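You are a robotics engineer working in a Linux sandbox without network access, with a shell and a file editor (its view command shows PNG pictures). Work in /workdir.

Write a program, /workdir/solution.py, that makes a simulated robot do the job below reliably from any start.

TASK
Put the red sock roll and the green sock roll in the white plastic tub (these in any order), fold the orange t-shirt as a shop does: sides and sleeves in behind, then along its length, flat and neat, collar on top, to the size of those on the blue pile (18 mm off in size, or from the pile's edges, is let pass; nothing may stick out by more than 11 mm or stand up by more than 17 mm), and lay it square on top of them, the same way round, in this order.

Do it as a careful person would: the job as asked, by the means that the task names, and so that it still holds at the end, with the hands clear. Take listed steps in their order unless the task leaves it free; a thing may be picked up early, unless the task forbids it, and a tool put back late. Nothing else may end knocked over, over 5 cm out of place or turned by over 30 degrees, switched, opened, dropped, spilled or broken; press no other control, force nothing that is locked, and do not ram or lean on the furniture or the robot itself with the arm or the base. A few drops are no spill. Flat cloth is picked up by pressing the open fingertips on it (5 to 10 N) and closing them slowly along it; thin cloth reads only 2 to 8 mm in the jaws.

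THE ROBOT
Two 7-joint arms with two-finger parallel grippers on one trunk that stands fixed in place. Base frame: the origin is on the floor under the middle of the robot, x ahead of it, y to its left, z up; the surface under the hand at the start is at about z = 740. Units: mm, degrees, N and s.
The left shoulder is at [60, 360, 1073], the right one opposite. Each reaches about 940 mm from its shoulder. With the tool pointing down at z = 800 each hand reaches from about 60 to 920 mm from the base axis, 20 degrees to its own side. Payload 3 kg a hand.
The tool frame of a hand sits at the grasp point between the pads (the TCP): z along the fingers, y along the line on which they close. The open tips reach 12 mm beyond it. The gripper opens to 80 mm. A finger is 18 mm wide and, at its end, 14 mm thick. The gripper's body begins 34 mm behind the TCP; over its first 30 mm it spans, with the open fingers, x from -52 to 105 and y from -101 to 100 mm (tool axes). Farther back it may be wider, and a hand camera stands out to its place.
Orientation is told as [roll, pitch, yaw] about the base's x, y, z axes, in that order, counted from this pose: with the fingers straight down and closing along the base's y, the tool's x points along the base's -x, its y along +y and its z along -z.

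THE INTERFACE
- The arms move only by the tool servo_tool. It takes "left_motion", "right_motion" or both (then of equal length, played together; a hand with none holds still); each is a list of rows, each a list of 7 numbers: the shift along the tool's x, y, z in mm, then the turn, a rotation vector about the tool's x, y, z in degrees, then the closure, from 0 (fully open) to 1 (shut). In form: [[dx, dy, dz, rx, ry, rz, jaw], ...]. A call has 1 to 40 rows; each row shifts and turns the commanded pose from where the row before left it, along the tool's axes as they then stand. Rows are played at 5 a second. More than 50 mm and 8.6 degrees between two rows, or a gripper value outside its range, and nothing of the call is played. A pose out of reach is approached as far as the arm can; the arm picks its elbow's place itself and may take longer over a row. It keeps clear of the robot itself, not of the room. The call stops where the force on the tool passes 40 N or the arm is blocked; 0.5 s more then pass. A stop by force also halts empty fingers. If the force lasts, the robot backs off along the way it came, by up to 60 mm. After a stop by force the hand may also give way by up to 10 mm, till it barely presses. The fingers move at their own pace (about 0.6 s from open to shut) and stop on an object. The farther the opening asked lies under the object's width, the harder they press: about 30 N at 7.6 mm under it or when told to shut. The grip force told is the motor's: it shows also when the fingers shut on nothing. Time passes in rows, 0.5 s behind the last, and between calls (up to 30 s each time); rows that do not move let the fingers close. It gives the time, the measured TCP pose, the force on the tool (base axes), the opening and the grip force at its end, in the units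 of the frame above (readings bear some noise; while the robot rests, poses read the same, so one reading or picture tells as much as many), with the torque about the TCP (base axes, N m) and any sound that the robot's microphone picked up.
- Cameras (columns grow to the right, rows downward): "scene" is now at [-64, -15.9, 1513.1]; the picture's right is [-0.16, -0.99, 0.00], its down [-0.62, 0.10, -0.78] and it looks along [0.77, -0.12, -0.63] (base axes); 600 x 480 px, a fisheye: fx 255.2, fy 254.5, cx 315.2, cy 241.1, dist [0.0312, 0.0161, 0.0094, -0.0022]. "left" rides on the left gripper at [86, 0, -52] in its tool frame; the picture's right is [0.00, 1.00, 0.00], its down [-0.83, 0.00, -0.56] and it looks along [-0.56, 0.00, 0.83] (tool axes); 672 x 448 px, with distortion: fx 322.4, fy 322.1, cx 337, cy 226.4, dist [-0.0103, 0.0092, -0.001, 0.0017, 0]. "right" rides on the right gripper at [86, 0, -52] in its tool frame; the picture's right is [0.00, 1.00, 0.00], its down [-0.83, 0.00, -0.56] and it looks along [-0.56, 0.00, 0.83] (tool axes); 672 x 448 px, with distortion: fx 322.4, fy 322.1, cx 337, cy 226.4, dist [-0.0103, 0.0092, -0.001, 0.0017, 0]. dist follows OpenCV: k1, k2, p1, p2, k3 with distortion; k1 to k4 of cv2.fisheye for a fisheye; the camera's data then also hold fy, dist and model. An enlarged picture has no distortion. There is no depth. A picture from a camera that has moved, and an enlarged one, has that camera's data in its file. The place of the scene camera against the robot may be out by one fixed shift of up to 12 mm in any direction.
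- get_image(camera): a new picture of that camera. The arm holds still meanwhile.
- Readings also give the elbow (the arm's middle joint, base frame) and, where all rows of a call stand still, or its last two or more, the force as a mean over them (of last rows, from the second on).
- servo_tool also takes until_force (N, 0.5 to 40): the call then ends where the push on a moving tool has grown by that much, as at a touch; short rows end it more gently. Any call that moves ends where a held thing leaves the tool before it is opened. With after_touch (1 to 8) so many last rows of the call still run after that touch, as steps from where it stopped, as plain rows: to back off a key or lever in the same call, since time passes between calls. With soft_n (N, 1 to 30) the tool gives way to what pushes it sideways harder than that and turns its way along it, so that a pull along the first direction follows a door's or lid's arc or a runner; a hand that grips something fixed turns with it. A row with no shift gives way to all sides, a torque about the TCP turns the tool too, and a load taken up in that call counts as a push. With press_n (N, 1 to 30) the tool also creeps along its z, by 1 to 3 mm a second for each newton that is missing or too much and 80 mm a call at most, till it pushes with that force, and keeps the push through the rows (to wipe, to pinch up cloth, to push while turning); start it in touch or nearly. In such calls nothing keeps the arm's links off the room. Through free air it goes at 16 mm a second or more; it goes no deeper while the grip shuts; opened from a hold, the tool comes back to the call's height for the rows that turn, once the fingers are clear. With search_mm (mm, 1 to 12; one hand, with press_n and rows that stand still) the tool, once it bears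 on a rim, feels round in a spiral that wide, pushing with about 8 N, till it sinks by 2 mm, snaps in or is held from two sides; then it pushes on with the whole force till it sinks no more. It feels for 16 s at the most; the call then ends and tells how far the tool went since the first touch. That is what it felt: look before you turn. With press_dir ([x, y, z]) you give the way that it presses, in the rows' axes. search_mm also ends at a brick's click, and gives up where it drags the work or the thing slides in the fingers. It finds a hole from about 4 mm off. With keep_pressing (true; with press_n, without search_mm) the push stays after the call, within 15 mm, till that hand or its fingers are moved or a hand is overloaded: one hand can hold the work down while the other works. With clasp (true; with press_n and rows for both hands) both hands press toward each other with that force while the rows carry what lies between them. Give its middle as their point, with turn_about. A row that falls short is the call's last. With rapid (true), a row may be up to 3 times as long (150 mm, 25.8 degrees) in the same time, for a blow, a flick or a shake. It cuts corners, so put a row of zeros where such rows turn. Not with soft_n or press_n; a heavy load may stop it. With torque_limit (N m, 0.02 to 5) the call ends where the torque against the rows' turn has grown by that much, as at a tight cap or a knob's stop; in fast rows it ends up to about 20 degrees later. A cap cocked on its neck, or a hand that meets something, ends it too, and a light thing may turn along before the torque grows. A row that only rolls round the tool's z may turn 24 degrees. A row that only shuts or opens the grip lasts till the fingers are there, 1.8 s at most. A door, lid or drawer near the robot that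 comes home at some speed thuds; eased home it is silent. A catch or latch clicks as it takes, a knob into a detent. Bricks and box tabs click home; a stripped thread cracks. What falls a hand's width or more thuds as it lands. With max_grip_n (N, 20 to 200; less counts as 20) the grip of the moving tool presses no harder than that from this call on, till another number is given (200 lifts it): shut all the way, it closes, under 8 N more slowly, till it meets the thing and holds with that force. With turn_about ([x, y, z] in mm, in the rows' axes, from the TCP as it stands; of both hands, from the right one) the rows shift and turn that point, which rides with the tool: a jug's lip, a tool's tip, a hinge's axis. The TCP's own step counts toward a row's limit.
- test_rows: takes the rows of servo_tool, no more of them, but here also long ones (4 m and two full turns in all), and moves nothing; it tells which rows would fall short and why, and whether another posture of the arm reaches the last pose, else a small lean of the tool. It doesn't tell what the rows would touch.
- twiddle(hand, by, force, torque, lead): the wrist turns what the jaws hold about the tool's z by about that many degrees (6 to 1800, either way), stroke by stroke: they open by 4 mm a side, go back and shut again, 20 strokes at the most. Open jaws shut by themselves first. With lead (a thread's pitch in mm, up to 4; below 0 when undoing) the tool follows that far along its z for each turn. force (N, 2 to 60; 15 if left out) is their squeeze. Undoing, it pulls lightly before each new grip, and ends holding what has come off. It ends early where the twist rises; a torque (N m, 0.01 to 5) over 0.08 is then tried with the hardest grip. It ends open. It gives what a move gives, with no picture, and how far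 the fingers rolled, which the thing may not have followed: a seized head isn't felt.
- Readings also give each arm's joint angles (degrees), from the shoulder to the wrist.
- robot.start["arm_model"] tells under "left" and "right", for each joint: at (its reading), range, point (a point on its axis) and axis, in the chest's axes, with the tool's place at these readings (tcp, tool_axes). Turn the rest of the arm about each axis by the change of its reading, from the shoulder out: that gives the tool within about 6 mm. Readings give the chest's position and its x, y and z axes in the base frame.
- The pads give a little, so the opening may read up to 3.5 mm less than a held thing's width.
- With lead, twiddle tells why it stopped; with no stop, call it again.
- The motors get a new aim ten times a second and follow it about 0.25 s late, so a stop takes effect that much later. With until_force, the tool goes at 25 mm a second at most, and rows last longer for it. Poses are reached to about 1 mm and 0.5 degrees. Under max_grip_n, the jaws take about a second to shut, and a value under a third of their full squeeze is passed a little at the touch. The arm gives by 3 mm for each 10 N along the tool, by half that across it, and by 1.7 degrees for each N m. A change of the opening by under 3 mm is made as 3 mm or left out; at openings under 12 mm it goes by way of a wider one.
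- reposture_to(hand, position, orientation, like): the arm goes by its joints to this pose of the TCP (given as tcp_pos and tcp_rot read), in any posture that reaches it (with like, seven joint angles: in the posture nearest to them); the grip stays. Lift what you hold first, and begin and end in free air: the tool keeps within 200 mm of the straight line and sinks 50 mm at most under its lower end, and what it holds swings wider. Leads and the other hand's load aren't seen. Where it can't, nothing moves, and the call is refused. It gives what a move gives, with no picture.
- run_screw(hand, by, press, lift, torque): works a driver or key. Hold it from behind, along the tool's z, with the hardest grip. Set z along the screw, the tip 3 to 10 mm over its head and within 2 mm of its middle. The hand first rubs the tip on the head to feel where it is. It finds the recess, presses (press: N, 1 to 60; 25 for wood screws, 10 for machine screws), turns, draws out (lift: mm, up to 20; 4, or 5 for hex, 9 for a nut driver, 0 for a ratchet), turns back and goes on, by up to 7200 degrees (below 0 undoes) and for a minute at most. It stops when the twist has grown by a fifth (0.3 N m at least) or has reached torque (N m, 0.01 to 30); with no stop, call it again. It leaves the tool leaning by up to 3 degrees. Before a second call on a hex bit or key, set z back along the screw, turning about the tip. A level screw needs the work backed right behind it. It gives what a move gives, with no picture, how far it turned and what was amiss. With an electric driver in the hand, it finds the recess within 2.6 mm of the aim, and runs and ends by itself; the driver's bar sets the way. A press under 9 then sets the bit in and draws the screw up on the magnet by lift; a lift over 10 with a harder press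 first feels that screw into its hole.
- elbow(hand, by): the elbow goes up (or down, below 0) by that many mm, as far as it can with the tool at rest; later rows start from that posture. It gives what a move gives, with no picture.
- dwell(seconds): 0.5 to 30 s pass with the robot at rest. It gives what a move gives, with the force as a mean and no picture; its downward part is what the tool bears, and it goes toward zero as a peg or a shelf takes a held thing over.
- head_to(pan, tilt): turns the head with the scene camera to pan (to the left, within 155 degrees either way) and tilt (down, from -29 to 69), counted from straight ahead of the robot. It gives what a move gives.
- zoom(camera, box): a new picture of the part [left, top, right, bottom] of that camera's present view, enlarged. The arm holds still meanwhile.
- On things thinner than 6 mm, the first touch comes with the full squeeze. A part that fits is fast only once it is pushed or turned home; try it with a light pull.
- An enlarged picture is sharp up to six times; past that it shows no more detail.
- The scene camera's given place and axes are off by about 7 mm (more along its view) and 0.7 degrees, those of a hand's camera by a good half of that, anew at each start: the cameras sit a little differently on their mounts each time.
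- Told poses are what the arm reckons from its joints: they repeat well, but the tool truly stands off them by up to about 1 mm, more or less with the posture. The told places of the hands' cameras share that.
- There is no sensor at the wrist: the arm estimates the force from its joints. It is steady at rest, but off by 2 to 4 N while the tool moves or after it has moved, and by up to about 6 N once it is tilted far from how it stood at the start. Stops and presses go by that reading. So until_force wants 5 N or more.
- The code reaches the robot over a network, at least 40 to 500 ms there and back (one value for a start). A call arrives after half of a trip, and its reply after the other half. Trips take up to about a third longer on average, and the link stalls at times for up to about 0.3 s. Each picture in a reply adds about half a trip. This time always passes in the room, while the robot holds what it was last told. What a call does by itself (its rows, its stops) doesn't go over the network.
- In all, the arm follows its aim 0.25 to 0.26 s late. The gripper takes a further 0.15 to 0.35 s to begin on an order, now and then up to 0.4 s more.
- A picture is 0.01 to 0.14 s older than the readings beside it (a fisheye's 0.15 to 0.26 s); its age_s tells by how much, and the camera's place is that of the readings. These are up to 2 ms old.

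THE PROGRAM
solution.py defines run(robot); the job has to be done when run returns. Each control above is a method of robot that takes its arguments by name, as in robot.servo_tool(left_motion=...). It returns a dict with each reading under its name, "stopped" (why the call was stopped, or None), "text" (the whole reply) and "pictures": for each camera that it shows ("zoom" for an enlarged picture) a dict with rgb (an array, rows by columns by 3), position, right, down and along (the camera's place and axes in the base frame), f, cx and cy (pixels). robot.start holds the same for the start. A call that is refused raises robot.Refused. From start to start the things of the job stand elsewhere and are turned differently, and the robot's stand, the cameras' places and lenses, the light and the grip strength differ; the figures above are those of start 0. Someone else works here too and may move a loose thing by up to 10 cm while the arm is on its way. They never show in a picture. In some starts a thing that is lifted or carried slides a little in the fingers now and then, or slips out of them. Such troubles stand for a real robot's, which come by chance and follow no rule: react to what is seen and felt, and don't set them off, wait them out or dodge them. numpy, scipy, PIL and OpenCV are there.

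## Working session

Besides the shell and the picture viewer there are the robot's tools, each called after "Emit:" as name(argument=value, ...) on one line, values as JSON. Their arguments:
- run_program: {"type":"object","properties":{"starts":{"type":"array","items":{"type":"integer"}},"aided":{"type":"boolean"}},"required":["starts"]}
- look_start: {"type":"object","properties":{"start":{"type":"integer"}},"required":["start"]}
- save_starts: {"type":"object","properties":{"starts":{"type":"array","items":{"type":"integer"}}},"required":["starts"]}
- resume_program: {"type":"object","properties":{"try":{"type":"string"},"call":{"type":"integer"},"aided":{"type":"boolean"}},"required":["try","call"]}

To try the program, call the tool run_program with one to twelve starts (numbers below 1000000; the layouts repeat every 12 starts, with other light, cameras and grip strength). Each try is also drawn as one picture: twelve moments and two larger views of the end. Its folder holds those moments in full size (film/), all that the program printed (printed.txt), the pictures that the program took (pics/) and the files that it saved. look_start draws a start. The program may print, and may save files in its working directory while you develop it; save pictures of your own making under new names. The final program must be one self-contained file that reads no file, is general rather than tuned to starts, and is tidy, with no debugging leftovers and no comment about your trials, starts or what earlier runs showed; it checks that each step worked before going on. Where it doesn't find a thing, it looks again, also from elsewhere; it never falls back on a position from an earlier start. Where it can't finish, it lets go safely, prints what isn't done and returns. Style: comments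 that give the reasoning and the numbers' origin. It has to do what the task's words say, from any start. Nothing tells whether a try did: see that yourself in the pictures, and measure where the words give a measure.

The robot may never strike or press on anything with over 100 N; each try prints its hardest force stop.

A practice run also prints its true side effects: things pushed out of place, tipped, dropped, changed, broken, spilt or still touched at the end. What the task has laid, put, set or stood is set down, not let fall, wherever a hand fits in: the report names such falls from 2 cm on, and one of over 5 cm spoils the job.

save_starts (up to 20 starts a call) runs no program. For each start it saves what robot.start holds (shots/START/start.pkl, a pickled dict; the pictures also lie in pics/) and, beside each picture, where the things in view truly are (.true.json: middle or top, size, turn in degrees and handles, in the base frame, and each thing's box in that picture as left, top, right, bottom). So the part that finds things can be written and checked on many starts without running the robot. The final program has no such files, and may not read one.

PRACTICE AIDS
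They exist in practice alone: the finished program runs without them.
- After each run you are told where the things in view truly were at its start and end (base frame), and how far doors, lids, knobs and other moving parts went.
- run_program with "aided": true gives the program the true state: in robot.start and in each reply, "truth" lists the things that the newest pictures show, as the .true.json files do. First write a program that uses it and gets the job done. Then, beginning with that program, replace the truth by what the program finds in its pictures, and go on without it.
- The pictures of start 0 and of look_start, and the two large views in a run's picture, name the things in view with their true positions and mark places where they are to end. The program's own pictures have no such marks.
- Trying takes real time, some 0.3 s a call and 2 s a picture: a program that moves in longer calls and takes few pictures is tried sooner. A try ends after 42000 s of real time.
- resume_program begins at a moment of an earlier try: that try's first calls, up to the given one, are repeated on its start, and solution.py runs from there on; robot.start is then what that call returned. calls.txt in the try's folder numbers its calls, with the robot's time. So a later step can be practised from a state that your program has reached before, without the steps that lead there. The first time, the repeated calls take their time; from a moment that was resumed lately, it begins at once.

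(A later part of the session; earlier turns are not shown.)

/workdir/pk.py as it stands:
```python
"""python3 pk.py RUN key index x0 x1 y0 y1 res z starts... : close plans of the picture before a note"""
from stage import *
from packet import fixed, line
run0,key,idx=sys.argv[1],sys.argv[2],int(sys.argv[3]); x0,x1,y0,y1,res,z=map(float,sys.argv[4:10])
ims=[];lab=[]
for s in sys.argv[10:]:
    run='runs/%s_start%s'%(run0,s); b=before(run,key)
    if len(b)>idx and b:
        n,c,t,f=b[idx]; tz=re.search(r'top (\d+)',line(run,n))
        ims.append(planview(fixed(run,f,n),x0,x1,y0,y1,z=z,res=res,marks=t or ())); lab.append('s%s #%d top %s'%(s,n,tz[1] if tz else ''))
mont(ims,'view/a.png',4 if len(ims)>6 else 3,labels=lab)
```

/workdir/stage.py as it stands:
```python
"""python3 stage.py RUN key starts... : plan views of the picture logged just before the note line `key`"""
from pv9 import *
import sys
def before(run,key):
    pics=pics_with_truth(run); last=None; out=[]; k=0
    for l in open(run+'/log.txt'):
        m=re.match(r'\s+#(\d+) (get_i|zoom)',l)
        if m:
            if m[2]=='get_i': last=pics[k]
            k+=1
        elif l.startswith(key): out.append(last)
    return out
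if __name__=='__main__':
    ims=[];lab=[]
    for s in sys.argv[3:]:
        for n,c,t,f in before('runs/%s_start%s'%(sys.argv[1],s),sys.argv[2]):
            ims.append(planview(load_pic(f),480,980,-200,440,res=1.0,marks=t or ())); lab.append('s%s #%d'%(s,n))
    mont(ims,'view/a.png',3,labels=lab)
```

```bash
cd /workdir; for s in 0 1 2 3 4 5; do echo "=== $s"; grep -vE "^  #|^sock |^sleeve|^far fold|^sides" runs/022_start$s/log.txt | cut -c1-190; done
```

```text
=== 0
variant 0 stroke 25.0 arch 180.0 lift 100.0 basket 0.0
spread [[ 752.  -115.3] 83.4 m0.8] [[ 745.6 -124.7] 78.3 m1.3] 426.724 0.097
spread [[ 827.  -138.6] 97.6 m0.7] [[ 816.1 -137. ] 95.9 m1.1] 433.304 0.009
strip [[660.8 135.5] 91.6 489x222] [-109.0, -107.0] [104.0, 106.0] [213.0, 214.0] 484.039 [3.0, 1.0, 0.0, 0.0, -1.0, -1.0, -0.0, -1.0, 0.0]
shoulders [[93.0, 18.0], [-100.0, 28.0]]
neat [[647.5 242.1] 92.5 238x255] [238.0, 235.0] [255.0, 240.0] 11.627 34.255 0.06
STRICT the shirt is not folded to the pile's size
neat [[647.5 242.1] 92.5 238x255] [238.0, 235.0] [255.0, 240.0] 11.627 34.255 0.06
stereo [[647.5 242.1] 92.5 238x255] [8.0, 21.0, 29.0, 42.0, 62.0] 70.534 [532.0, 172.0] [-65.0, 119.0]
pile [[654.  -65.2] 96.3 232x207] [[657.  -64.6] 92.5 232x207]
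packet [[648.5 242.6] 92.0 239x254] [-115.0, -131.0] [122.0, 125.0] [237.0, 256.0] [[-112.0, 116.0], [-116.0, 117.0], [-118.0, 117.0], [-118.0, 118.0], [-119.0, 117.0]]
stacked [[642.4 -58.2] 99.8 254x256] [[654.  -65.2] 96.3 232x207] 0.0
stacked [[642.9 -64.2] 101.6 257x258] [[654.  -65.2] 96.3 232x207] 152.0
stacked [[643.2 -64.5] 101.2 257x258] [[654.  -65.2] 96.3 232x207] 162.0
square 22.014
STRICT the shirt does not lie square on the pile
stacked [[ 696.2 -371.1] 16.3 261x247] [[ 699.2 -383.4] 17.2 232x207] 196.0
square 14.889
neat [[ 696.2 -371.1] 16.3 261x247] [261.0, 246.0] [247.0, 231.0] 12.93 45.6 0.035
STRICT the shirt is not folded to the pile's size
neat [[ 696.2 -371.1] 16.3 261x247] [261.0, 246.0] [247.0, 231.0] 12.93 45.6 0.035
back [[740.7 370.8] -9.2 309x235] [[ 699.2 -383.4] 17.2 232x207] [[734.2 369.2] -9.1 309x235] [[ 695.  -392.2] 15.8 232x207]
stacked [[ 696.5 -371.7] 16.9 260x246] [[ 699.2 -383.4] 17.2 232x207] 204.0
stereo [[ 696.5 -371.7] 16.9 260x246] [5.0, 16.0, 20.0, 23.0, 25.0] 25.944 [626.0, -481.0] [-99.0, -84.0]
stereo [[ 696.5 -371.7] 16.9 260x246] [5.0, 16.0, 19.0, 22.0, 24.0] 36.801 [620.0, -464.0] [-100.0, -66.0]
stereo [[ 696.5 -371.7] 16.9 260x246] [5.0, 16.0, 19.0, 23.0, 25.0] 24.989 [697.0, -394.0] [-6.0, -21.0]
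CUTOFF
=== 1
variant 1 stroke 25.0 arch 180.0 lift 130.0 basket 6.0
spread [[ 746.5 -122.2] 84.9 m1.6] [[ 739.3 -129.2] 80.8 m1.0] 427.286 0.099
spread [[ 824.5 -138.4] 97.7 m0.8] [[ 817.9 -136. ] 96.7 m0.7] 432.153 0.006
strip [[655.1 133.7] 90.9 489x221] [-106.0, -109.0] [109.0, 107.0] [215.0, 216.0] 483.426 [2.0, 1.0, 1.0, 1.0, -1.0, 0.0, -0.0, -2.0, -1.0]
shoulders [[98.0, 20.0], [-97.0, 26.0]]
The shirt is taken up again: a pinch caught no cloth
CUTOFF
=== 2
variant 2 stroke 25.0 arch 180.0 lift 160.0 basket 0.0
spread [[ 744.7 -131.8] 86.4 m1.4] [[ 727.6 -143.2] 79.3 m0.8] 426.963 0.098
spread [[ 824.6 -145.6] 97.1 m1.0] [[ 814.9 -142.6] 95.7 m0.8] 433.781 0.013
strip [[657.2 123. ] 90.0 490x219] [-104.0, -105.0] [107.0, 105.0] [211.0, 209.0] 481.5 [2.0, 2.0, 1.0, 0.0, 0.0, 0.0, 0.0, 0.0, 2.0]
shoulders [[96.0, 20.0], [-95.0, 27.0]]
The shirt is taken up again: the shirt slipped out of the fingers
spread [[ 738.3 -122.7] 78.7 m0.8] [[ 672.4 -136.3] 65.2 m1.8] 416.964 0.01
spread [[ 817.3 -149.7] 96.7 m1.3] [[ 810.2 -148.9] 94.6 m1.1] 432.671 0.091
CUTOFF
=== 3
variant 3 stroke 40.0 arch 180.0 lift 100.0 basket 6.0
spread [[ 740.  -119.6] 80.6 m1.1] [[ 716.2 -129.4] 72.4 m1.1] 427.067 0.097
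spread [[ 829.5 -136.1] 98.3 m1.0] [[ 814.8 -133.9] 96.2 m0.6] 435.018 0.007
strip [[654.6 132.1] 91.2 495x222] [-103.0, -110.0] [107.0, 108.0] [210.0, 218.0] 481.086 [6.0, 2.0, 2.0, 1.0, -1.0, -1.0, 0.0, -2.0, -1.0]
shoulders [[96.0, 16.0], [-94.0, 25.0]]
neat [[652.8 238.1] 92.1 246x237] [246.0, 235.0] [237.0, 228.0] 7.865 8.877 0.083
STRICT the shirt is not folded to the pile's size
neat [[652.8 238.1] 92.1 246x237] [246.0, 235.0] [237.0, 228.0] 7.865 8.877 0.083
stereo [[652.8 238.1] 92.1 246x237] [10.0, 24.0, 30.0, 41.0, 49.0] 51.97 [552.0, 173.0] [-62.0, 103.0]
pile [[639.1 -74.7] 92.3 232x208] [[654.  -72.4] 92.1 232x208]
packet [[652.1 237.9] 92.7 245x236] [-118.0, -102.0] [117.0, 114.0] [235.0, 216.0] [[-117.0, 122.0], [-119.0, 118.0], [-122.0, 112.0], [-118.0, 110.0], [-117.0, 107.0]]
stacked [[617.2 -75.3] 96.0 240x244] [[639.1 -74.7] 92.3 232x208] 44.0
stacked [[616.7 -75.2] 96.1 240x244] [[639.1 -74.7] 92.3 232x208] 14.0
square 30.68
STRICT the shirt does not lie square on the pile
stacked [[ 703.3 -440.5] 5.7 225x246] [[ 712.8 -438.7] 7.4 232x208] 186.0
square 13.353
neat [[ 703.3 -440.5] 5.7 225x246] [225.0, 217.0] [246.0, 237.0] 5.224 9.254 0.018
STRICT the shirt is not folded to the pile's size
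neat [[ 703.3 -440.5] 5.7 225x246] [225.0, 217.0] [246.0, 237.0] 5.224 9.254 0.018
back [[711.8 291.4] 1.4 310x234] [[ 712.8 -438.7] 7.4 232x208] [[707.3 292.3] 0.6 309x235] [[ 690.1 -428.9] 1.7 232x208]
stacked [[ 703.  -440.5] 5.7 225x246] [[ 712.9 -438.7] 7.4 232x208] 206.0
stereo [[ 703.  -440.5] 5.7 225x246] [10.0, 21.0, 27.0, 30.0, 31.0] 45.216 [588.0, -337.0] [-104.0, 114.0]
stereo [[ 703.  -440.5] 5.7 225x246] [9.0, 19.0, 25.0, 28.0, 30.0] 61.647 [594.0, -399.0] [-104.0, 52.0]
stereo [[ 703.  -440.5] 5.7 225x246] [9.0, 19.0, 25.0, 28.0, 29.0] 31.794 [809.0, -455.0] [104.0, -25.0]
stereo [[ 703.  -440.5] 5.7 225x246] [3.0, 22.0, 29.0, 43.0, 49.0] 61.384 [636.0, -563.0] [-79.0, -115.0]
stacked [[ 728.5 -434.1] 13.1 227x236] [[ 714.6 -455.2] 5.8 232x208] 445.0
square 34.734
STRICT the shirt does not lie square on the pile
=== 4
variant 4 stroke 40.0 arch 180.0 lift 130.0 basket 0.0
spread [[ 752.7 -117.5] 86.3 m1.2] [[ 729.5 -130.9] 78.6 m1.4] 424.999 0.098
spread [[ 827.  -136.6] 97.1 m0.9] [[ 822.5 -133.2] 96.1 m0.7] 432.728 0.014
strip [[652.2 140.6] 92.8 501x227] [-113.0, -96.0] [109.0, 113.0] [221.0, 209.0] 482.726 [4.0, 4.0, 0.0, 1.0, 0.0, -1.0, -2.0, -1.0, -2.0]
shoulders [[98.0, 15.0], [-104.0, 32.0]]
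neat [[652.  242.2] 90.0 246x220] [246.0, 242.0] [220.0, 211.0] 6.0 10.5 0.098
stereo [[652.  242.2] 90.0 246x220] [9.0, 23.0, 30.0, 38.0, 43.0] 43.0 [552.0, 181.0] [-61.0, 100.0]
pile [[645.  -70.4] 92.5 232x207] [[652.  -68.3] 90.0 231x209]
packet [[652.  242.2] 90.0 246x220] [-109.0, -103.0] [108.0, 99.0] [217.0, 202.0] [[-120.0, 121.0], [-122.0, 122.0], [-120.0, 120.0], [-112.0, 120.0], [-110.0, 122.0]]
stacked [[641.1 -75.1] 88.8 253x219] [[645.  -70.4] 92.5 232x207] 0.0
stacked [[641.2 -76.3] 89.0 253x219] [[645.  -70.4] 92.5 232x207] 0.0
square 12.672
neat [[641.2 -76.3] 89.0 253x219] [253.0, 249.0] [219.0, 214.0] 3.267 13.324 0.015
STRICT the shirt is not folded to the pile's size
neat [[641.2 -76.3] 89.0 253x219] [253.0, 249.0] [219.0, 214.0] 3.267 13.324 0.015
stacked [[ 675.7 -479.1] -6.7 254x219] [[ 677.4 -479.5] -6.3 232x207] 0.0
square 2.467
neat [[ 675.7 -479.1] -6.7 254x219] [254.0, 251.0] [219.0, 214.0] 3.199 13.013 0.036
STRICT the shirt is not folded to the pile's size
neat [[ 675.7 -479.1] -6.7 254x219] [254.0, 251.0] [219.0, 214.0] 3.199 13.013 0.036
back [[724.5 264.4] -11.0 309x234] [[ 677.4 -479.5] -6.3 232x207] [[720.6 268.5] -11.2 309x235] [[ 675.6 -486.1] -4.5 232x209]
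stacked [[ 676.  -479.1] -6.5 254x219] [[ 677.4 -479.5] -6.3 232x207] 0.0
stereo [[ 676.  -479.1] -6.5 254x219] [11.0, 23.0, 31.0, 38.0, 44.0] 56.039 [805.0, -392.0] [118.0, 101.0]
stereo [[ 676.  -479.1] -6.5 254x219] [10.0, 22.0, 31.0, 37.0, 41.0] 57.048 [805.0, -392.0] [118.0, 101.0]
stereo [[ 676.  -479.1] -6.5 254x219] [10.0, 23.0, 31.0, 38.0, 41.0] 45.091 [729.0, -384.0] [42.0, 101.0]
stereo [[ 676.  -479.1] -6.5 254x219] [-8.0, 21.0, 48.0, 58.0, 65.0] 66.534 [740.0, -543.0] [71.0, -56.0]
stacked [[ 754.5 -489.7] -4.0 167x220] [[ 677.1 -482.3] -6.2 232x207] 8629.0
square 82.203
STRICT the shirt does not lie square on the pile
=== 5
variant 5 stroke 40.0 arch 180.0 lift 160.0 basket 6.0
spread [[ 747.5 -113.3] 83.0 m0.7] [[ 726.9 -124.9] 74.7 m1.3] 427.136 0.098
spread [[ 821.5 -137.9] 97.4 m0.9] [[ 810.6 -133.1] 95.9 m0.5] 435.806 0.011
strip [[654.4 135.4] 91.3 492x220] [-106.0, -108.0] [108.0, 106.0] [214.0, 215.0] 483.895 [-0.0, 1.0, 0.0, 0.0, -0.0, -1.0, 0.0, -2.0, 1.0]
shoulders [[97.0, 21.0], [-97.0, 28.0]]
The shirt is taken up again: the shirt slipped out of the fingers
CUTOFF
```

```bash
cd /workdir && for s in 6 7 8 9 10 11; do echo "=== $s"; grep -vE "^  #|^sock |^sleeve|^far fold|^sides" runs/022_start$s/log.txt | cut -c1-190; done
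```

```text
=== 6
variant 6 stroke 25.0 arch 195.0 lift 100.0 basket 0.0
The shirt is taken up again: the basket was not found
spread [[747.9 -57.3] 85.6 m1.6] [[800.4 -89.6] 90.3 m3.6] 388.48 0.099
The shirt is taken up again: a pinch caught no cloth
CUTOFF
=== 7
variant 7 stroke 25.0 arch 195.0 lift 130.0 basket 6.0
spread [[ 743.8 -125.5] 83.8 m1.6] [[ 703.5 -146.8] 71.2 m1.2] 420.009 0.096
spread [[ 825.1 -139.7] 99.2 m1.3] [[ 810.2 -137.8] 96.8 m0.7] 435.624 0.01
strip [[656.5 131.3] 90.8 497x221] [-109.0, -108.0] [100.0, 105.0] [209.0, 213.0] 485.046 [3.0, 4.0, 1.0, 0.0, -1.0, -0.0, -2.0, -1.0, 0.0]
shoulders [[89.0, 17.0], [-100.0, 27.0]]
neat [[645.2 237. ] 90.0 244x270] [244.0, 238.0] [270.0, 236.0] 25.5 25.5 0.059
STRICT the shirt is not folded to the pile's size
neat [[645.2 237. ] 90.0 244x270] [244.0, 238.0] [270.0, 236.0] 25.5 25.5 0.059
The shirt is taken up again: the shirt is not folded to the pile's size
opening the shirt: a move was cut short: out of reach
opening the shirt: a pinch caught no cloth
opening the shirt: a pinch caught no cloth
The shirt is taken up again: a move was cut short: out of reach
The shirt does not lie neatly folded on the pile: a move was cut short: out of reach
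What was pushed aside is not all back: a move was cut short: out of reach
back [[1057.8  311.2] 0.0 315x234] [[ 694.8 -419.7] 12.1 232x207] [[732.9 317. ] -6.1 310x235] [[ 695.2 -396.9] 8.9 231x208]
=== 8
variant 8 stroke 25.0 arch 195.0 lift 160.0 basket 0.0
spread [[ 760.6 -115.1] 90.5 m1.2] [[ 741.9 -175.6] 76.3 m5.3] 392.604 0.099
The shirt is taken up again: the shirt does not lie open
The shirt is taken up again: the shirt could not be opened out
CUTOFF
=== 9
variant 9 stroke 40.0 arch 195.0 lift 100.0 basket 6.0
spread [[760.4 -99.7] 77.7 m0.8] [[ 729.9 -120.3] 66.9 m2.7] 417.995 0.099
spread [[ 827.1 -136. ] 97.9 m0.9] [[ 815. -137.] 97.0 m1.6] 429.452 0.009
strip [[659.  133.2] 91.5 493x225] [-110.0, -110.0] [109.0, 107.0] [219.0, 217.0] 483.831 [3.0, 1.0, 1.0, 0.0, -0.0, -1.0, -2.0, -2.0, 0.0]
shoulders [[98.0, 19.0], [-101.0, 30.0]]
The shirt is taken up again: the shirt slipped out of the fingers
CUTOFF
=== 10
variant 10 stroke 40.0 arch 195.0 lift 130.0 basket 0.0
spread [[ 760.4 -113.7] 87.0 m1.2] [[ 724.4 -136.1] 74.7 m1.6] 421.232 0.098
spread [[ 837.5 -139. ] 98.4 m0.8] [[ 828.  -135.9] 97.0 m1.1] 434.046 0.009
strip [[658.6 130.7] 91.4 489x226] [-110.0, -106.0] [108.0, 106.0] [218.0, 212.0] 487.496 [-0.0, -1.0, 0.0, -0.0, 1.0, 0.0, -0.0, 1.0, 0.0]
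shoulders [[97.0, 20.0], [-101.0, 32.0]]
The shirt is taken up again: a pinch caught no cloth
CUTOFF
=== 11
variant 11 stroke 40.0 arch 195.0 lift 160.0 basket 6.0
spread [[ 737.3 -126.7] 83.3 m1.0] [[ 710.4 -141.7] 73.7 m1.3] 424.539 0.099
spread [[ 828.4 -146.7] 97.8 m0.9] [[ 818.9 -144.1] 96.4 m0.7] 433.388 0.006
strip [[656.5 123.4] 90.9 490x226] [-109.0, -104.0] [111.0, 108.0] [220.0, 212.0] 484.074 [1.0, -1.0, 1.0, 0.0, -0.0, -1.0, -1.0, 0.0, 0.0]
shoulders [[100.0, 20.0], [-100.0, 31.0]]
neat [[656.9 235.7] 91.9 233x244] [233.0, 229.0] [244.0, 233.0] 6.721 8.82 0.099
STRICT the shirt is not folded to the pile's size
neat [[656.9 235.7] 91.9 233x244] [233.0, 229.0] [244.0, 233.0] 6.721 8.82 0.099
stereo [[656.9 235.7] 91.9 233x244] [12.0, 24.0, 33.0, 43.0, 52.0] 60.888 [557.0, 239.0] [7.0, 100.0]
pile [[642.7 -66.8] 97.1 231x208] [[655.5 -67.2] 91.9 230x208]
packet [[657.5 235.7] 91.9 233x245] [-116.0, -118.0] [115.0, 112.0] [231.0, 230.0] [[-109.0, 114.0], [-112.0, 114.0], [-115.0, 113.0], [-114.0, 113.0], [-114.0, 115.0]]
The shirt is taken up again: the shirt is not in view
The shirt does not lie neatly folded on the pile: the shirt is not on the table
back [[723.9 227.8] -3.9 309x234] [[ 685.  -507.1] 6.3 232x208] [[719.6 226.5] -3.9 309x234] [[ 677.9 -512. ] 2.1 232x207]
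```

```bash
cd /workdir && for s in 1 2 5 9 10 0 3 4 7 11; do echo "== $s"; grep -A22 "^shoulders" runs/022_start$s/log.txt | awk '/^(neat|The shirt)/{print; exit} {print}' | grep -E "servo|^The" | tail -n +2 | sed -E 's/ e\[[^]]*\]//g; s/ q\[[^]]*\]//g; s/t=[0-9.]+//; s/ w=[0-9]+//' | cut -c1-230; done
```

```text
== 1
  #119 servo (+2.6) 8r  R[560 -83 762][ 3  0 16] w29.6 F[-1  0  1] 
  #120 servo (+7.1) 8r press_n R[561 -81 756][ 3  0 16] w0.4 F[-2  0  8] 
  #121 servo (+1.7) 3r  R[560 -83 759][ 4  0 16] w38.0 F[ 0 -1 -2] 
  #122 servo (+4.3) 10r press_n R[561 -81 756][ 4  0 16] w0.0 F[-1  1  8] 
  #123 servo (+1.7) 3r  R[560 -83 760][ 4  0 16] w48.3 F[ 1  0 -1] 
  #124 servo (+3.6) 10r press_n R[561 -80 756][ 4  0 16] w0.0 F[-1  1  9] 
The shirt is taken up again: a pinch caught no cloth
== 2
  #110 servo (+2.6) 8r  R[563 -92 762][ 3  0 15] w29.6 F[ 0 -1  0] 
  #111 servo (+7.2) 8r press_n R[564 -90 757][ 3 -1 15] w1.2 F[0 0 8] 
  #112 servo (+1.9) 5r  R[557 -92 764][  3 -28  14] w0.4 F[-1 -1 -1] 
The shirt is taken up again: the shirt slipped out of the fingers
== 5
  #110 servo (+2.4) 8r  R[562 -81 761][ 3  0 16] w30.3 F[-1  0  2] 
  #111 servo (+7.0) 8r press_n R[562 -80 756][ 4  0 16] w1.7 F[-2  2  8] 
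  #112 servo (+1.2) 5r  R[559 -82 764][  3 -15  16] w0.7 F[ 0  1 -1] stopped in row 4 (right hand): the held thing left the tool; the commanded pose is now the measured one
The shirt is taken up again: the shirt slipped out of the fingers
== 9
  #117 servo (+2.8) 8r  R[563 -83 761][ 3  0 16] w30.0 F[-1  0  0] 
  #118 servo (+7.2) 8r press_n R[565 -81 756][ 3  0 16] w0.0 F[-3  1 10] 
  #119 servo (+1.8) 3r  R[563 -83 758][ 3  0 16] w37.8 F[ 0 -1 -2] 
  #120 servo (+8.5) 10r press_n R[564 -80 756][ 4  0 17] w1.2 F[1 2 8] 
  #121 servo (+1.8) 5r  R[558 -83 764][  3 -28  16] w0.4 F[-1  1 -2] 
The shirt is taken up again: the shirt slipped out of the fingers
== 10
  #119 servo (+2.6) 8r  R[562 -82 761][ 3  0 16] w30.4 F[ 0 -2  2] 
  #120 servo (+2.7) 8r press_n R[563 -80 757][ 3  0 17] w0.0 F[ 1 -1  7] 
  #121 servo (+1.8) 3r  R[562 -82 761][ 3  0 17] w37.8 F[0 0 0] 
  #122 servo (+4.2) 10r press_n R[563 -80 757][ 3  0 16] w0.0 F[1 1 8] 
  #123 servo (+1.8) 3r  R[562 -82 760][ 3  0 16] w48.4 F[-1  1  2] 
  #124 servo (+3.8) 10r press_n R[563 -80 757][ 3  0 16] w0.0 F[0 1 8] 
The shirt is taken up again: a pinch caught no cloth
== 0
  #120 servo (+2.4) 8r  R[568 -81 762][ 3  0 17] w30.6 F[-1 -2  1] 
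  #121 servo (+2.7) 8r press_n R[568 -79 756][ 3  0 17] w1.2 F[-1  1  9] 
  #122 servo (+1.8) 5r  R[562 -82 765][  3 -29  16] w1.2 F[-2  0  0] 
  #124 servo (+2.8) 9r  L[761 -86 764][ -3  21 159] w30.0 F[-2  0 -4] 
  #125 servo (+1.7) 8r press_n L[764 -87 758][ -3  21 159] w30.3 F[ 1 -1  3] left hand out of reach, approached as far as the arm can: row 3 (row 3: the arm would meet the robot's body; short by 0.0 mm and 0.0 degrees)
  #126 servo (+1.3) 1r  L[765 -86 758][ -3  21 159] w2.1 F[0 0 3] 
  #127 servo (+11.5) 30r  L[757 343 874][  0   0 160] w55.5 F[-1 -1 -3] R[550 327 876][  3 -29  16] w56.1 F[ 0 -1  0] 
  #128 servo (+1.5) 4r  L[758 473 918][  0   0 159] w55.5 F[0 1 0] R[550 196 916][  3 -29  16] w56.1 F[-2  0 -1] 
  #131 servo (+2.3) 8r  L[ 704  252 1022][ 0 20  0] w79.5 F[ 1 -2  0] 
== 3
  #112 servo (+2.3) 8r  R[565 -89 761][ 3  0 16] w30.4 F[ 1 -1  1] 
  #113 servo (+7.1) 8r press_n R[566 -88 756][ 3 -1 16] w0.0 F[-1  2  8] 
  #114 servo (+1.6) 3r  R[565 -90 760][ 3  0 16] w38.0 F[-1  0  0] 
  #115 servo (+8.0) 10r press_n R[566 -88 756][ 3  0 16] w3.9 F[-1 -1  8] 
  #116 servo (+1.6) 5r  R[560 -90 764][  3 -29  15] w1.8 F[0 0 1] 
  #118 servo (+2.8) 9r  L[756 -94 763][ -3  21 158] w29.9 F[ 0 -1  2] 
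  #119 servo (+2.9) 8r press_n L[762 -94 756][ -3  21 158] w2.9 F[-2 -2  7] 
  #120 servo (+7.2) 30r  L[751 342 877][  0   0 159] w55.9 F[ 0 -1  0] R[547 331 876][  3 -29  16] w55.9 F[ 0 -2  1] 
  #121 servo (+2.2) 4r  L[751 471 916][  0   0 159] w55.9 F[0 0 0] R[546 201 915][  3 -29  16] w55.9 F[ 0 -1  1] 
  #124 servo (+3.1) 8r  L[ 701  254 1021][ 0 20  0] w79.8 F[0 0 0] 
== 4
  #110 servo (+2.6) 8r  R[560 -80 761][ 3  0 18] w30.4 F[-1  2  1] 
  #111 servo (+7.1) 8r press_n R[560 -78 755][ 3  0 18] w0.8 F[-2  0  9] 
  #112 servo (+1.7) 3r  R[559 -80 758][ 3  0 18] w38.4 F[1 0 0] 
  #113 servo (+8.1) 10r press_n R[561 -78 755][ 3  0 18] w4.0 F[-2  0  8] 
  #114 servo (+2.0) 5r  R[554 -81 766][  3 -29  17] w1.6 F[-1  2 -2] 
  #116 servo (+3.0) 10r  L[761 -87 765][ -3  22 160] w29.6 F[ 2  1 -2] 
  #117 servo (+1.6) 8r press_n L[763 -88 758][ -3  22 160] w29.6 F[ 0  2 -1] left hand out of reach, approached as far as the arm can: row 2 (row 2: the arm would meet the robot's body; short by 0.0 mm and 0.0 degrees)
  #118 servo (+1.3) 1r  L[763 -87 758][ -3  22 160] w2.8 F[ 0  2 -1] 
  #119 servo (+7.2) 30r  L[757 354 877][  0   0 160] w55.6 F[-1  0  0] R[544 328 878][  3 -29  17] w55.6 F[ 0  1 -2] 
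  #120 servo (+1.5) 4r  L[757 485 916][  0   0 160] w55.6 F[0 1 0] R[545 197 914][  3 -29  17] w55.6 F[-1  2 -1] 
  #123 servo (+2.3) 8r  L[ 703  253 1022][ 0 20  0] w79.6 F[0 0 0] 
== 7
  #121 servo (+2.7) 8r  R[559 -88 761][ 3  0 16] w29.6 F[ 1  0 -1] 
  #122 servo (+7.0) 8r press_n R[560 -87 755][ 3  0 16] w2.0 F[2 0 8] 
  #123 servo (+1.7) 5r  R[552 -90 765][  3 -28  15] w2.0 F[-2  1  0] 
  #125 servo (+2.7) 9r  L[750 -98 764][ -3  19 158] w29.6 F[-1  0  2] 
  #126 servo (+2.7) 8r press_n L[755 -98 758][ -3  20 158] w2.0 F[0 1 7] 
  #127 servo (+7.0) 30r  L[755 335 875][  0   0 158] w55.8 F[0 0 2] R[549 324 875][  3 -29  15] w55.8 F[ 0  1 -3] 
  #128 servo (+1.5) 4r  L[755 465 917][  0   0 159] w55.8 F[-2  0  1] R[550 194 915][  3 -29  15] w55.8 F[-1  1 -1] 
  #131 servo (+2.3) 8r  L[ 701  253 1022][ 0 20  0] w80.0 F[0 0 3] 
== 11
  #111 servo (+2.8) 8r  R[558 -89 763][ 3  0 16] w29.9 F[-1  2 -1] 
  #112 servo (+7.3) 8r press_n R[559 -87 756][ 3  0 16] w3.4 F[-2  2  8] 
  #113 servo (+1.9) 5r  R[553 -90 765][  3 -28  16] w1.1 F[-2  1  0] 
  #115 servo (+3.2) 9r  L[760 -98 765][ -3  23 158] w30.2 F[-1  1  0] 
  #116 servo (+1.7) 8r press_n L[762 -97 760][ -3  23 158] w30.2 F[-1  2  0] left hand out of reach, approached as far as the arm can: row 2 (row 2: the arm would meet the robot's body; short by 0.0 mm and 0.0 degrees)
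  #117 servo (+1.5) 1r  L[762 -98 760][ -3  23 158] w2.7 F[-1  2  1] 
  #118 servo (+7.2) 30r  L[761 336 877][  0   0 159] w55.4 F[ 0  0 -1] R[548 322 878][  3 -29  15] w55.8 F[-2  0 -1] 
  #119 servo (+1.8) 4r  L[760 465 917][  0   0 159] w55.4 F[-1  0 -2] R[548 193 916][  3 -29  15] w55.8 F[0 0 0] 
  #122 servo (+2.6) 8r  L[ 704  241 1022][ 0 20  0] w79.9 F[0 1 1] 
```

```bash
cd /workdir && python3 pk.py 022 neat 0 490 810 90 400 0.8 754 0 3 4 7 11; cp view/a.png view/b.png;  python3 pk.py 022 stacked 0 490 810 -230 90 0.8 795 0 3 4; python3 -c "
from PIL import Image
a=Image.open('/workdir/view/b.png');b=Image.open('/workdir/view/a.png')
m=Image.new('RGB',(max(a.width,b.width),a.height+b.height));m.paste(a,(0,0));m.paste(b,(0,a.height));m.save('/workdir/view/a.png')"
```

```text
(no output)
```

View /workdir/view/a.png

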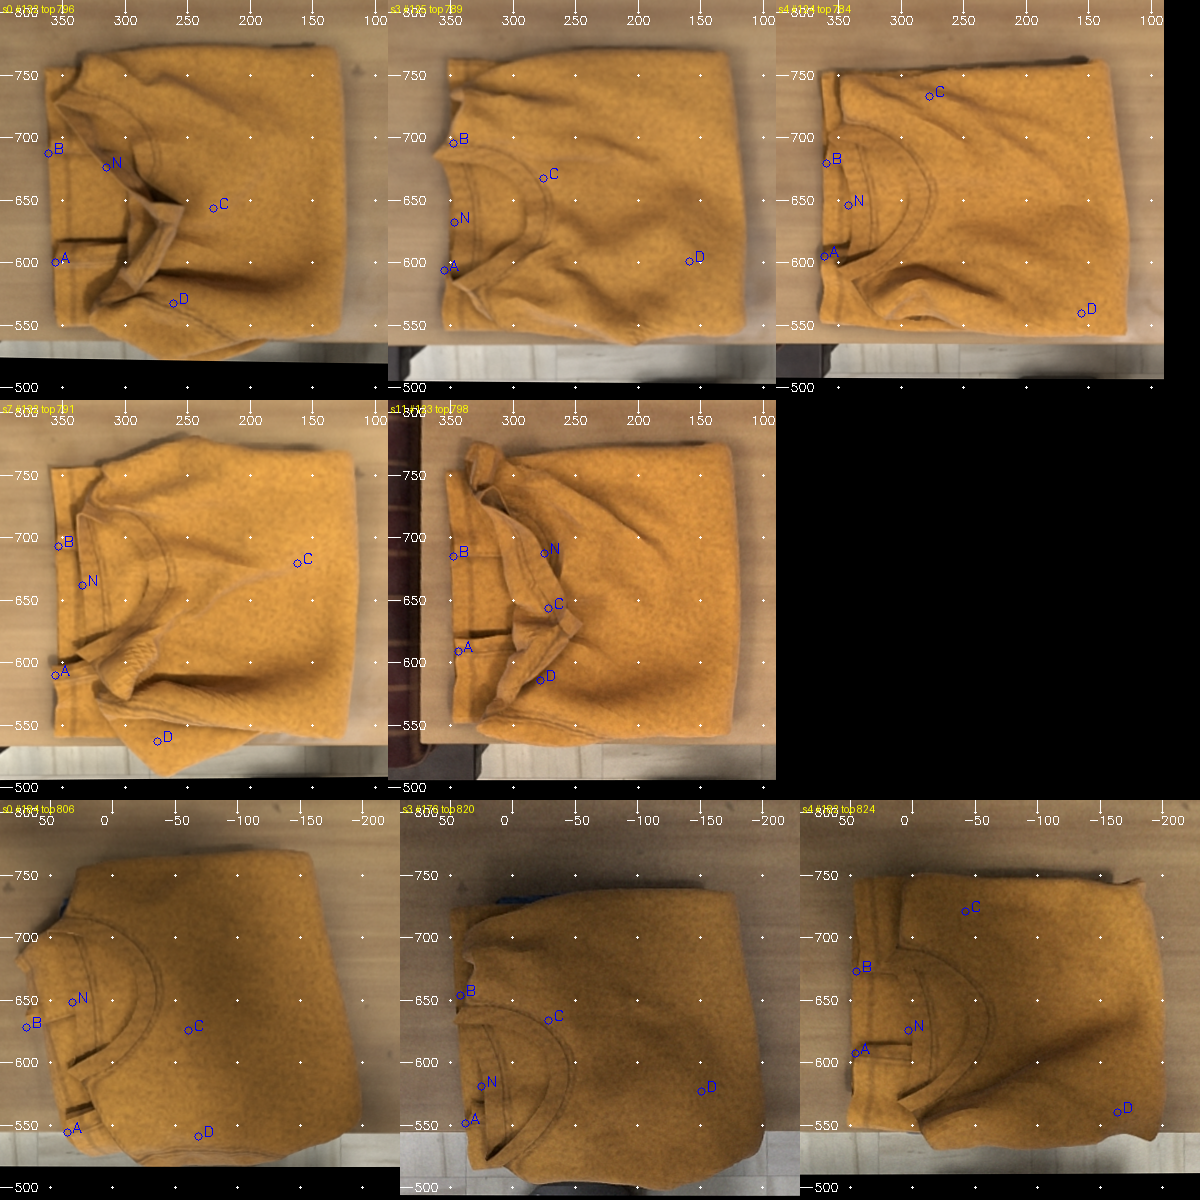

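```bash
cd /workdir && f() { sed -E 's/ e\[[^]]*\]//g; s/ q\[[^]]*\]//g; s/t=[0-9.]+//; s/ w=[0-9]+//; s/CORNERS.*\]\]//' | cut -c1-260; }; echo == 11; grep -A22 "^packet" runs/022_start11/log.txt | f; for s in 0 3 4; do echo == $s; grep -B4 -A14 "^packet" runs/022_start$s/log.txt | grep -vE "elbow|repos" | f; done
```

```text
== 11
packet [[657.5 235.7] 91.9 233x245] [-116.0, -118.0] [115.0, 112.0] [231.0, 230.0] [[-109.0, 114.0], [-112.0, 114.0], [-115.0, 113.0], [-114.0, 113.0], [-114.0, 115.0]]
  #159 repos (+6.3) left [765 328 927][ -3   0 160] 
  #160 repos (+3.1) right [549   1 926][  3 -29  16] 
  #161 servo (+1.7) 1r  L[765 329 927][ -3   0 160] w27.7 F[0 1 0] R[548  -1 926][  3 -29  16] w27.5 F[-1 -1  0] 
  #162 elbow (+1.6) left [765 328 927][ -3   0 160] left hand out of reach, approached as far as the arm can: row 1
  #163 elbow (+1.2) right [548  -1 926][  3 -29  16] right hand out of reach, approached as far as the arm can: row 1
  #164 servo (+2.5) 8r  R[554 131 761][ 3  0 17] w27.7 F[-2  0  1] 
  #165 servo (+3.3) 8r press_n R[555 133 759][ 3  0 17] w4.1 F[-2  3  7] 
  #166 servo (+1.8) 5r  R[549 130 763][  3 -29  16] w4.0 F[ 0 -1  0] 
  #167 elbow (+1.2) right [549 130 763][  3 -29  16] right hand out of reach, approached as far as the arm can: row 1
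  #168 servo (+2.7) 9r  L[764 139 761][ -3   0 160] w27.5 F[-1  0  1] 
  #169 servo (+7.3) 8r press_n L[765 138 756][ -3   0 160] w0.0 F[1 0 8] 
  #170 servo (+1.8) 3r  L[764 138 759][ -3   0 160] w36.0 F[ 1  1 -1] 
  #171 servo (+9.1) 10r press_n L[765 138 755][ -3   0 160] w1.1 F[-1  0  9] 
  #172 servo (+7.7) 31r  L[ 758 -154  904][  7  22 161] w55.6 F[ 0 -1  0] R[ 546 -189  909][ 14 -30  13] w56.0 F[1 1 0] 
  #173 servo (+1.7) 4r  L[757 -24 916][  7  22 161] w55.6 F[-1 -1  1] R[ 546 -318  915][ 14 -30  13] w56.0 F[0 1 0] 
  #174 repos (+4.6) left [ 500  540 1042][0 0 0] 
  #175 repos (+3.4) right [ 500 -540 1042][0 0 0] 
  #176 servo (+3.2) 11r  R[ 692  -68 1063][ 0 19  0] w77.9 F[-1  0  0] 
  #177 get_i (+0.0) right TRUTH [[606, -288, 2], [580, -162, 3], [565, -157, 3], [485, -249, 8], [506, -219, 2]] top 71 open 0.25  BLUE [642.0, -67.0] 7.0
The shirt is taken up again: the shirt is not in view
  #178 servo (+2.3) 1r  L[ 500  540 1042][0 0 0] w79.7 F[0 0 0] R[ 692  -67 1063][ 0 19  0] w77.9 F[-1  1 -1] 
  #179 servo (+1.6) 4r  L[ 500  540 1042][0 0 0] w79.7 F[0 0 0] R[ 692 -197 1063][ 1 19  0] w77.9 F[ 0  2 -1] 
== 0
  #165 get_i (+0.0) right TRUTH [[600, 356, 758], [687, 361, 755], [643, 229, 756], [567, 261, 750], [676, 315, 775]] top 796 open 0.31  BLUE [653.0, -63.0] 6.0
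pile [[654.  -65.2] 96.3 232x207] [[657.  -64.6] 92.5 232x207]
  #166 servo (+3.5) 11r  L[ 704  252 1022][ 0 20  0] w79.5 F[ 0  1 -1] R[ 502 -542 1041][0 0 0] w79.8 F[ 1 -2 -1] 
  #167 get_i (+0.0) left TRUTH [[600, 356, 758], [687, 361, 755], [643, 229, 756], [567, 261, 750], [676, 315, 775]] top 796 open 0.31  BLUE [653.0, -63.0] 6.0
packet [[648.5 242.6] 92.0 239x254] [-115.0, -131.0] [122.0, 125.0] [237.0, 256.0] [[-112.0, 116.0], [-116.0, 117.0], [-118.0, 117.0], [-118.0, 118.0], [-119.0, 117.0]]
  #170 servo (+1.6) 1r  L[763 331 927][ -3   0 160] w28.2 F[-2 -2  0] R[541   2 926][  3 -29  16] w27.9 F[-1  0 -1] 
  #173 servo (+2.2) 8r  R[547 134 762][ 3  0 17] w27.9 F[ 0 -2  0] 
  #174 servo (+2.7) 8r press_n R[548 132 753][ 3  0 17] w2.1 F[-1 -7  9] 
  #175 servo (+1.8) 5r  R[542 132 764][  4 -29  16] w2.1 F[0 0 0] 
  #177 servo (+2.6) 9r  L[763 140 762][ -3   0 160] w28.2 F[1 0 0] 
  #178 servo (+7.1) 8r press_n L[765 139 758][ -3   0 160] w1.8 F[-2  0  9] 
  #179 servo (+7.7) 28r  L[ 772 -157  901][  9  28 162] w55.8 F[ 1  0 -1] R[ 556 -189  906][ 15 -30  13] w56.1 F[ 0 -1  1] 
  #180 servo (+1.7) 4r  L[773 -27 916][  9  27 162] w55.8 F[-1  0 -1] R[ 557 -319  916][ 15 -30  13] w56.1 F[-2 -3 -1] 
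== 3
  #153 get_i (+0.0) right TRUTH [[594, 355, 754], [695, 348, 748], [667, 276, 745], [601, 159, 749], [632, 347, 748]] top 789 open 0.30  BLUE [638.0, -74.0] 3.0
pile [[639.1 -74.7] 92.3 232x208] [[654.  -72.4] 92.1 232x208]
  #154 servo (+4.0) 11r  L[ 701  253 1022][ 0 20  0] w79.8 F[ 0 -1  0] R[ 500 -538 1040][0 0 0] w80.1 F[0 0 0] 
  #155 get_i (+0.0) left TRUTH [[594, 355, 754], [695, 348, 748], [667, 276, 745], [601, 159, 749], [632, 347, 748]] top 789 open 0.30  BLUE [638.0, -74.0] 3.0
packet [[652.1 237.9] 92.7 245x236] [-118.0, -102.0] [117.0, 114.0] [235.0, 216.0] [[-117.0, 122.0], [-119.0, 118.0], [-122.0, 112.0], [-118.0, 110.0], [-117.0, 107.0]]
  #158 servo (+1.3) 1r  L[762 325 928][ -3   0 160] w28.1 F[-1 -1  0] R[543  -7 926][  3 -29  17] w28.1 F[-1  0  1] 
  #161 servo (+2.2) 8r  R[548 125 762][ 3  0 18] w28.1 F[0 1 1] 
  #162 servo (+3.7) 8r press_n R[549 126 756][ 3  0 18] w5.7 F[-2  0  7] 
  #163 servo (+1.6) 5r  R[544 124 765][  3 -29  17] w5.2 F[0 0 1] 
  #165 servo (+2.7) 10r  L[763 134 762][ -3   0 160] w28.1 F[-1  0  2] 
  #166 servo (+2.6) 8r press_n L[763 134 754][ -3   0 161] w0.0 F[ 1 -1  6] 
  #167 servo (+1.6) 3r  L[763 135 759][ -3   0 161] w35.9 F[ 0  0 -1] 
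  #168 servo (+3.4) 10r press_n L[762 132 752][ -3   0 161] w0.0 F[-3 -5  5] 
  #169 servo (+2.1) 3r  L[763 135 757][ -3   0 161] w45.8 F[-2 -1 -1] 
== 4
  #163 get_i (+0.0) right TRUTH [[605, 361, 758], [679, 360, 756], [733, 277, 749], [559, 156, 753], [646, 342, 747]] top 784 open 0.29  BLUE [644.0, -69.0] 3.0
pile [[645.  -70.4] 92.5 232x207] [[652.  -68.3] 90.0 231x209]
  #164 servo (+4.4) 11r  L[ 701  254 1022][ 0 20  0] w79.6 F[ 1  0 -1] R[ 502 -541 1039][0 0 0] w80.0 F[-1  1  0] 
  #165 get_i (+0.0) left TRUTH [[605, 361, 758], [679, 360, 756], [733, 277, 749], [559, 156, 753], [646, 342, 747]] top 784 open 0.29  BLUE [644.0, -69.0] 3.0
packet [[652.  242.2] 90.0 246x220] [-109.0, -103.0] [108.0, 99.0] [217.0, 202.0] [[-120.0, 121.0], [-122.0, 122.0], [-120.0, 120.0], [-112.0, 120.0], [-110.0, 122.0]]
  #168 servo (+1.5) 1r  L[749 327 927][ -3   0 158] w28.0 F[ 0  0 -1] R[547   5 925][  3 -29  14] w28.0 F[ 0  0 -1] 
  #171 servo (+2.4) 8r  R[552 135 762][ 3  0 15] w28.0 F[0 0 2] 
  #172 servo (+3.5) 8r press_n R[552 137 759][ 3  0 15] w6.8 F[-1  2  8] 
  #173 servo (+1.9) 5r  R[546 135 764][  3 -29  14] w6.4 F[ 0  1 -2] 
  #175 servo (+2.5) 9r  L[749 137 761][ -3   0 158] w28.0 F[1 0 2] 
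  #176 servo (+4.1) 8r press_n L[750 138 753][ -3   0 158] w4.4 F[-1  1  7] 
  #177 servo (+7.6) 30r  L[ 745 -174  904][  7  23 160] w56.4 F[ 1  0 -2] R[ 547 -192  909][ 14 -31  11] w56.0 F[ 0  3 -3] 
  #178 servo (+1.6) 4r  L[744 -44 916][  7  23 160] w56.4 F[ 2 -1  0] R[ 547 -321  915][ 14 -31  11] w56.0 F[ 0  2 -1] 
```

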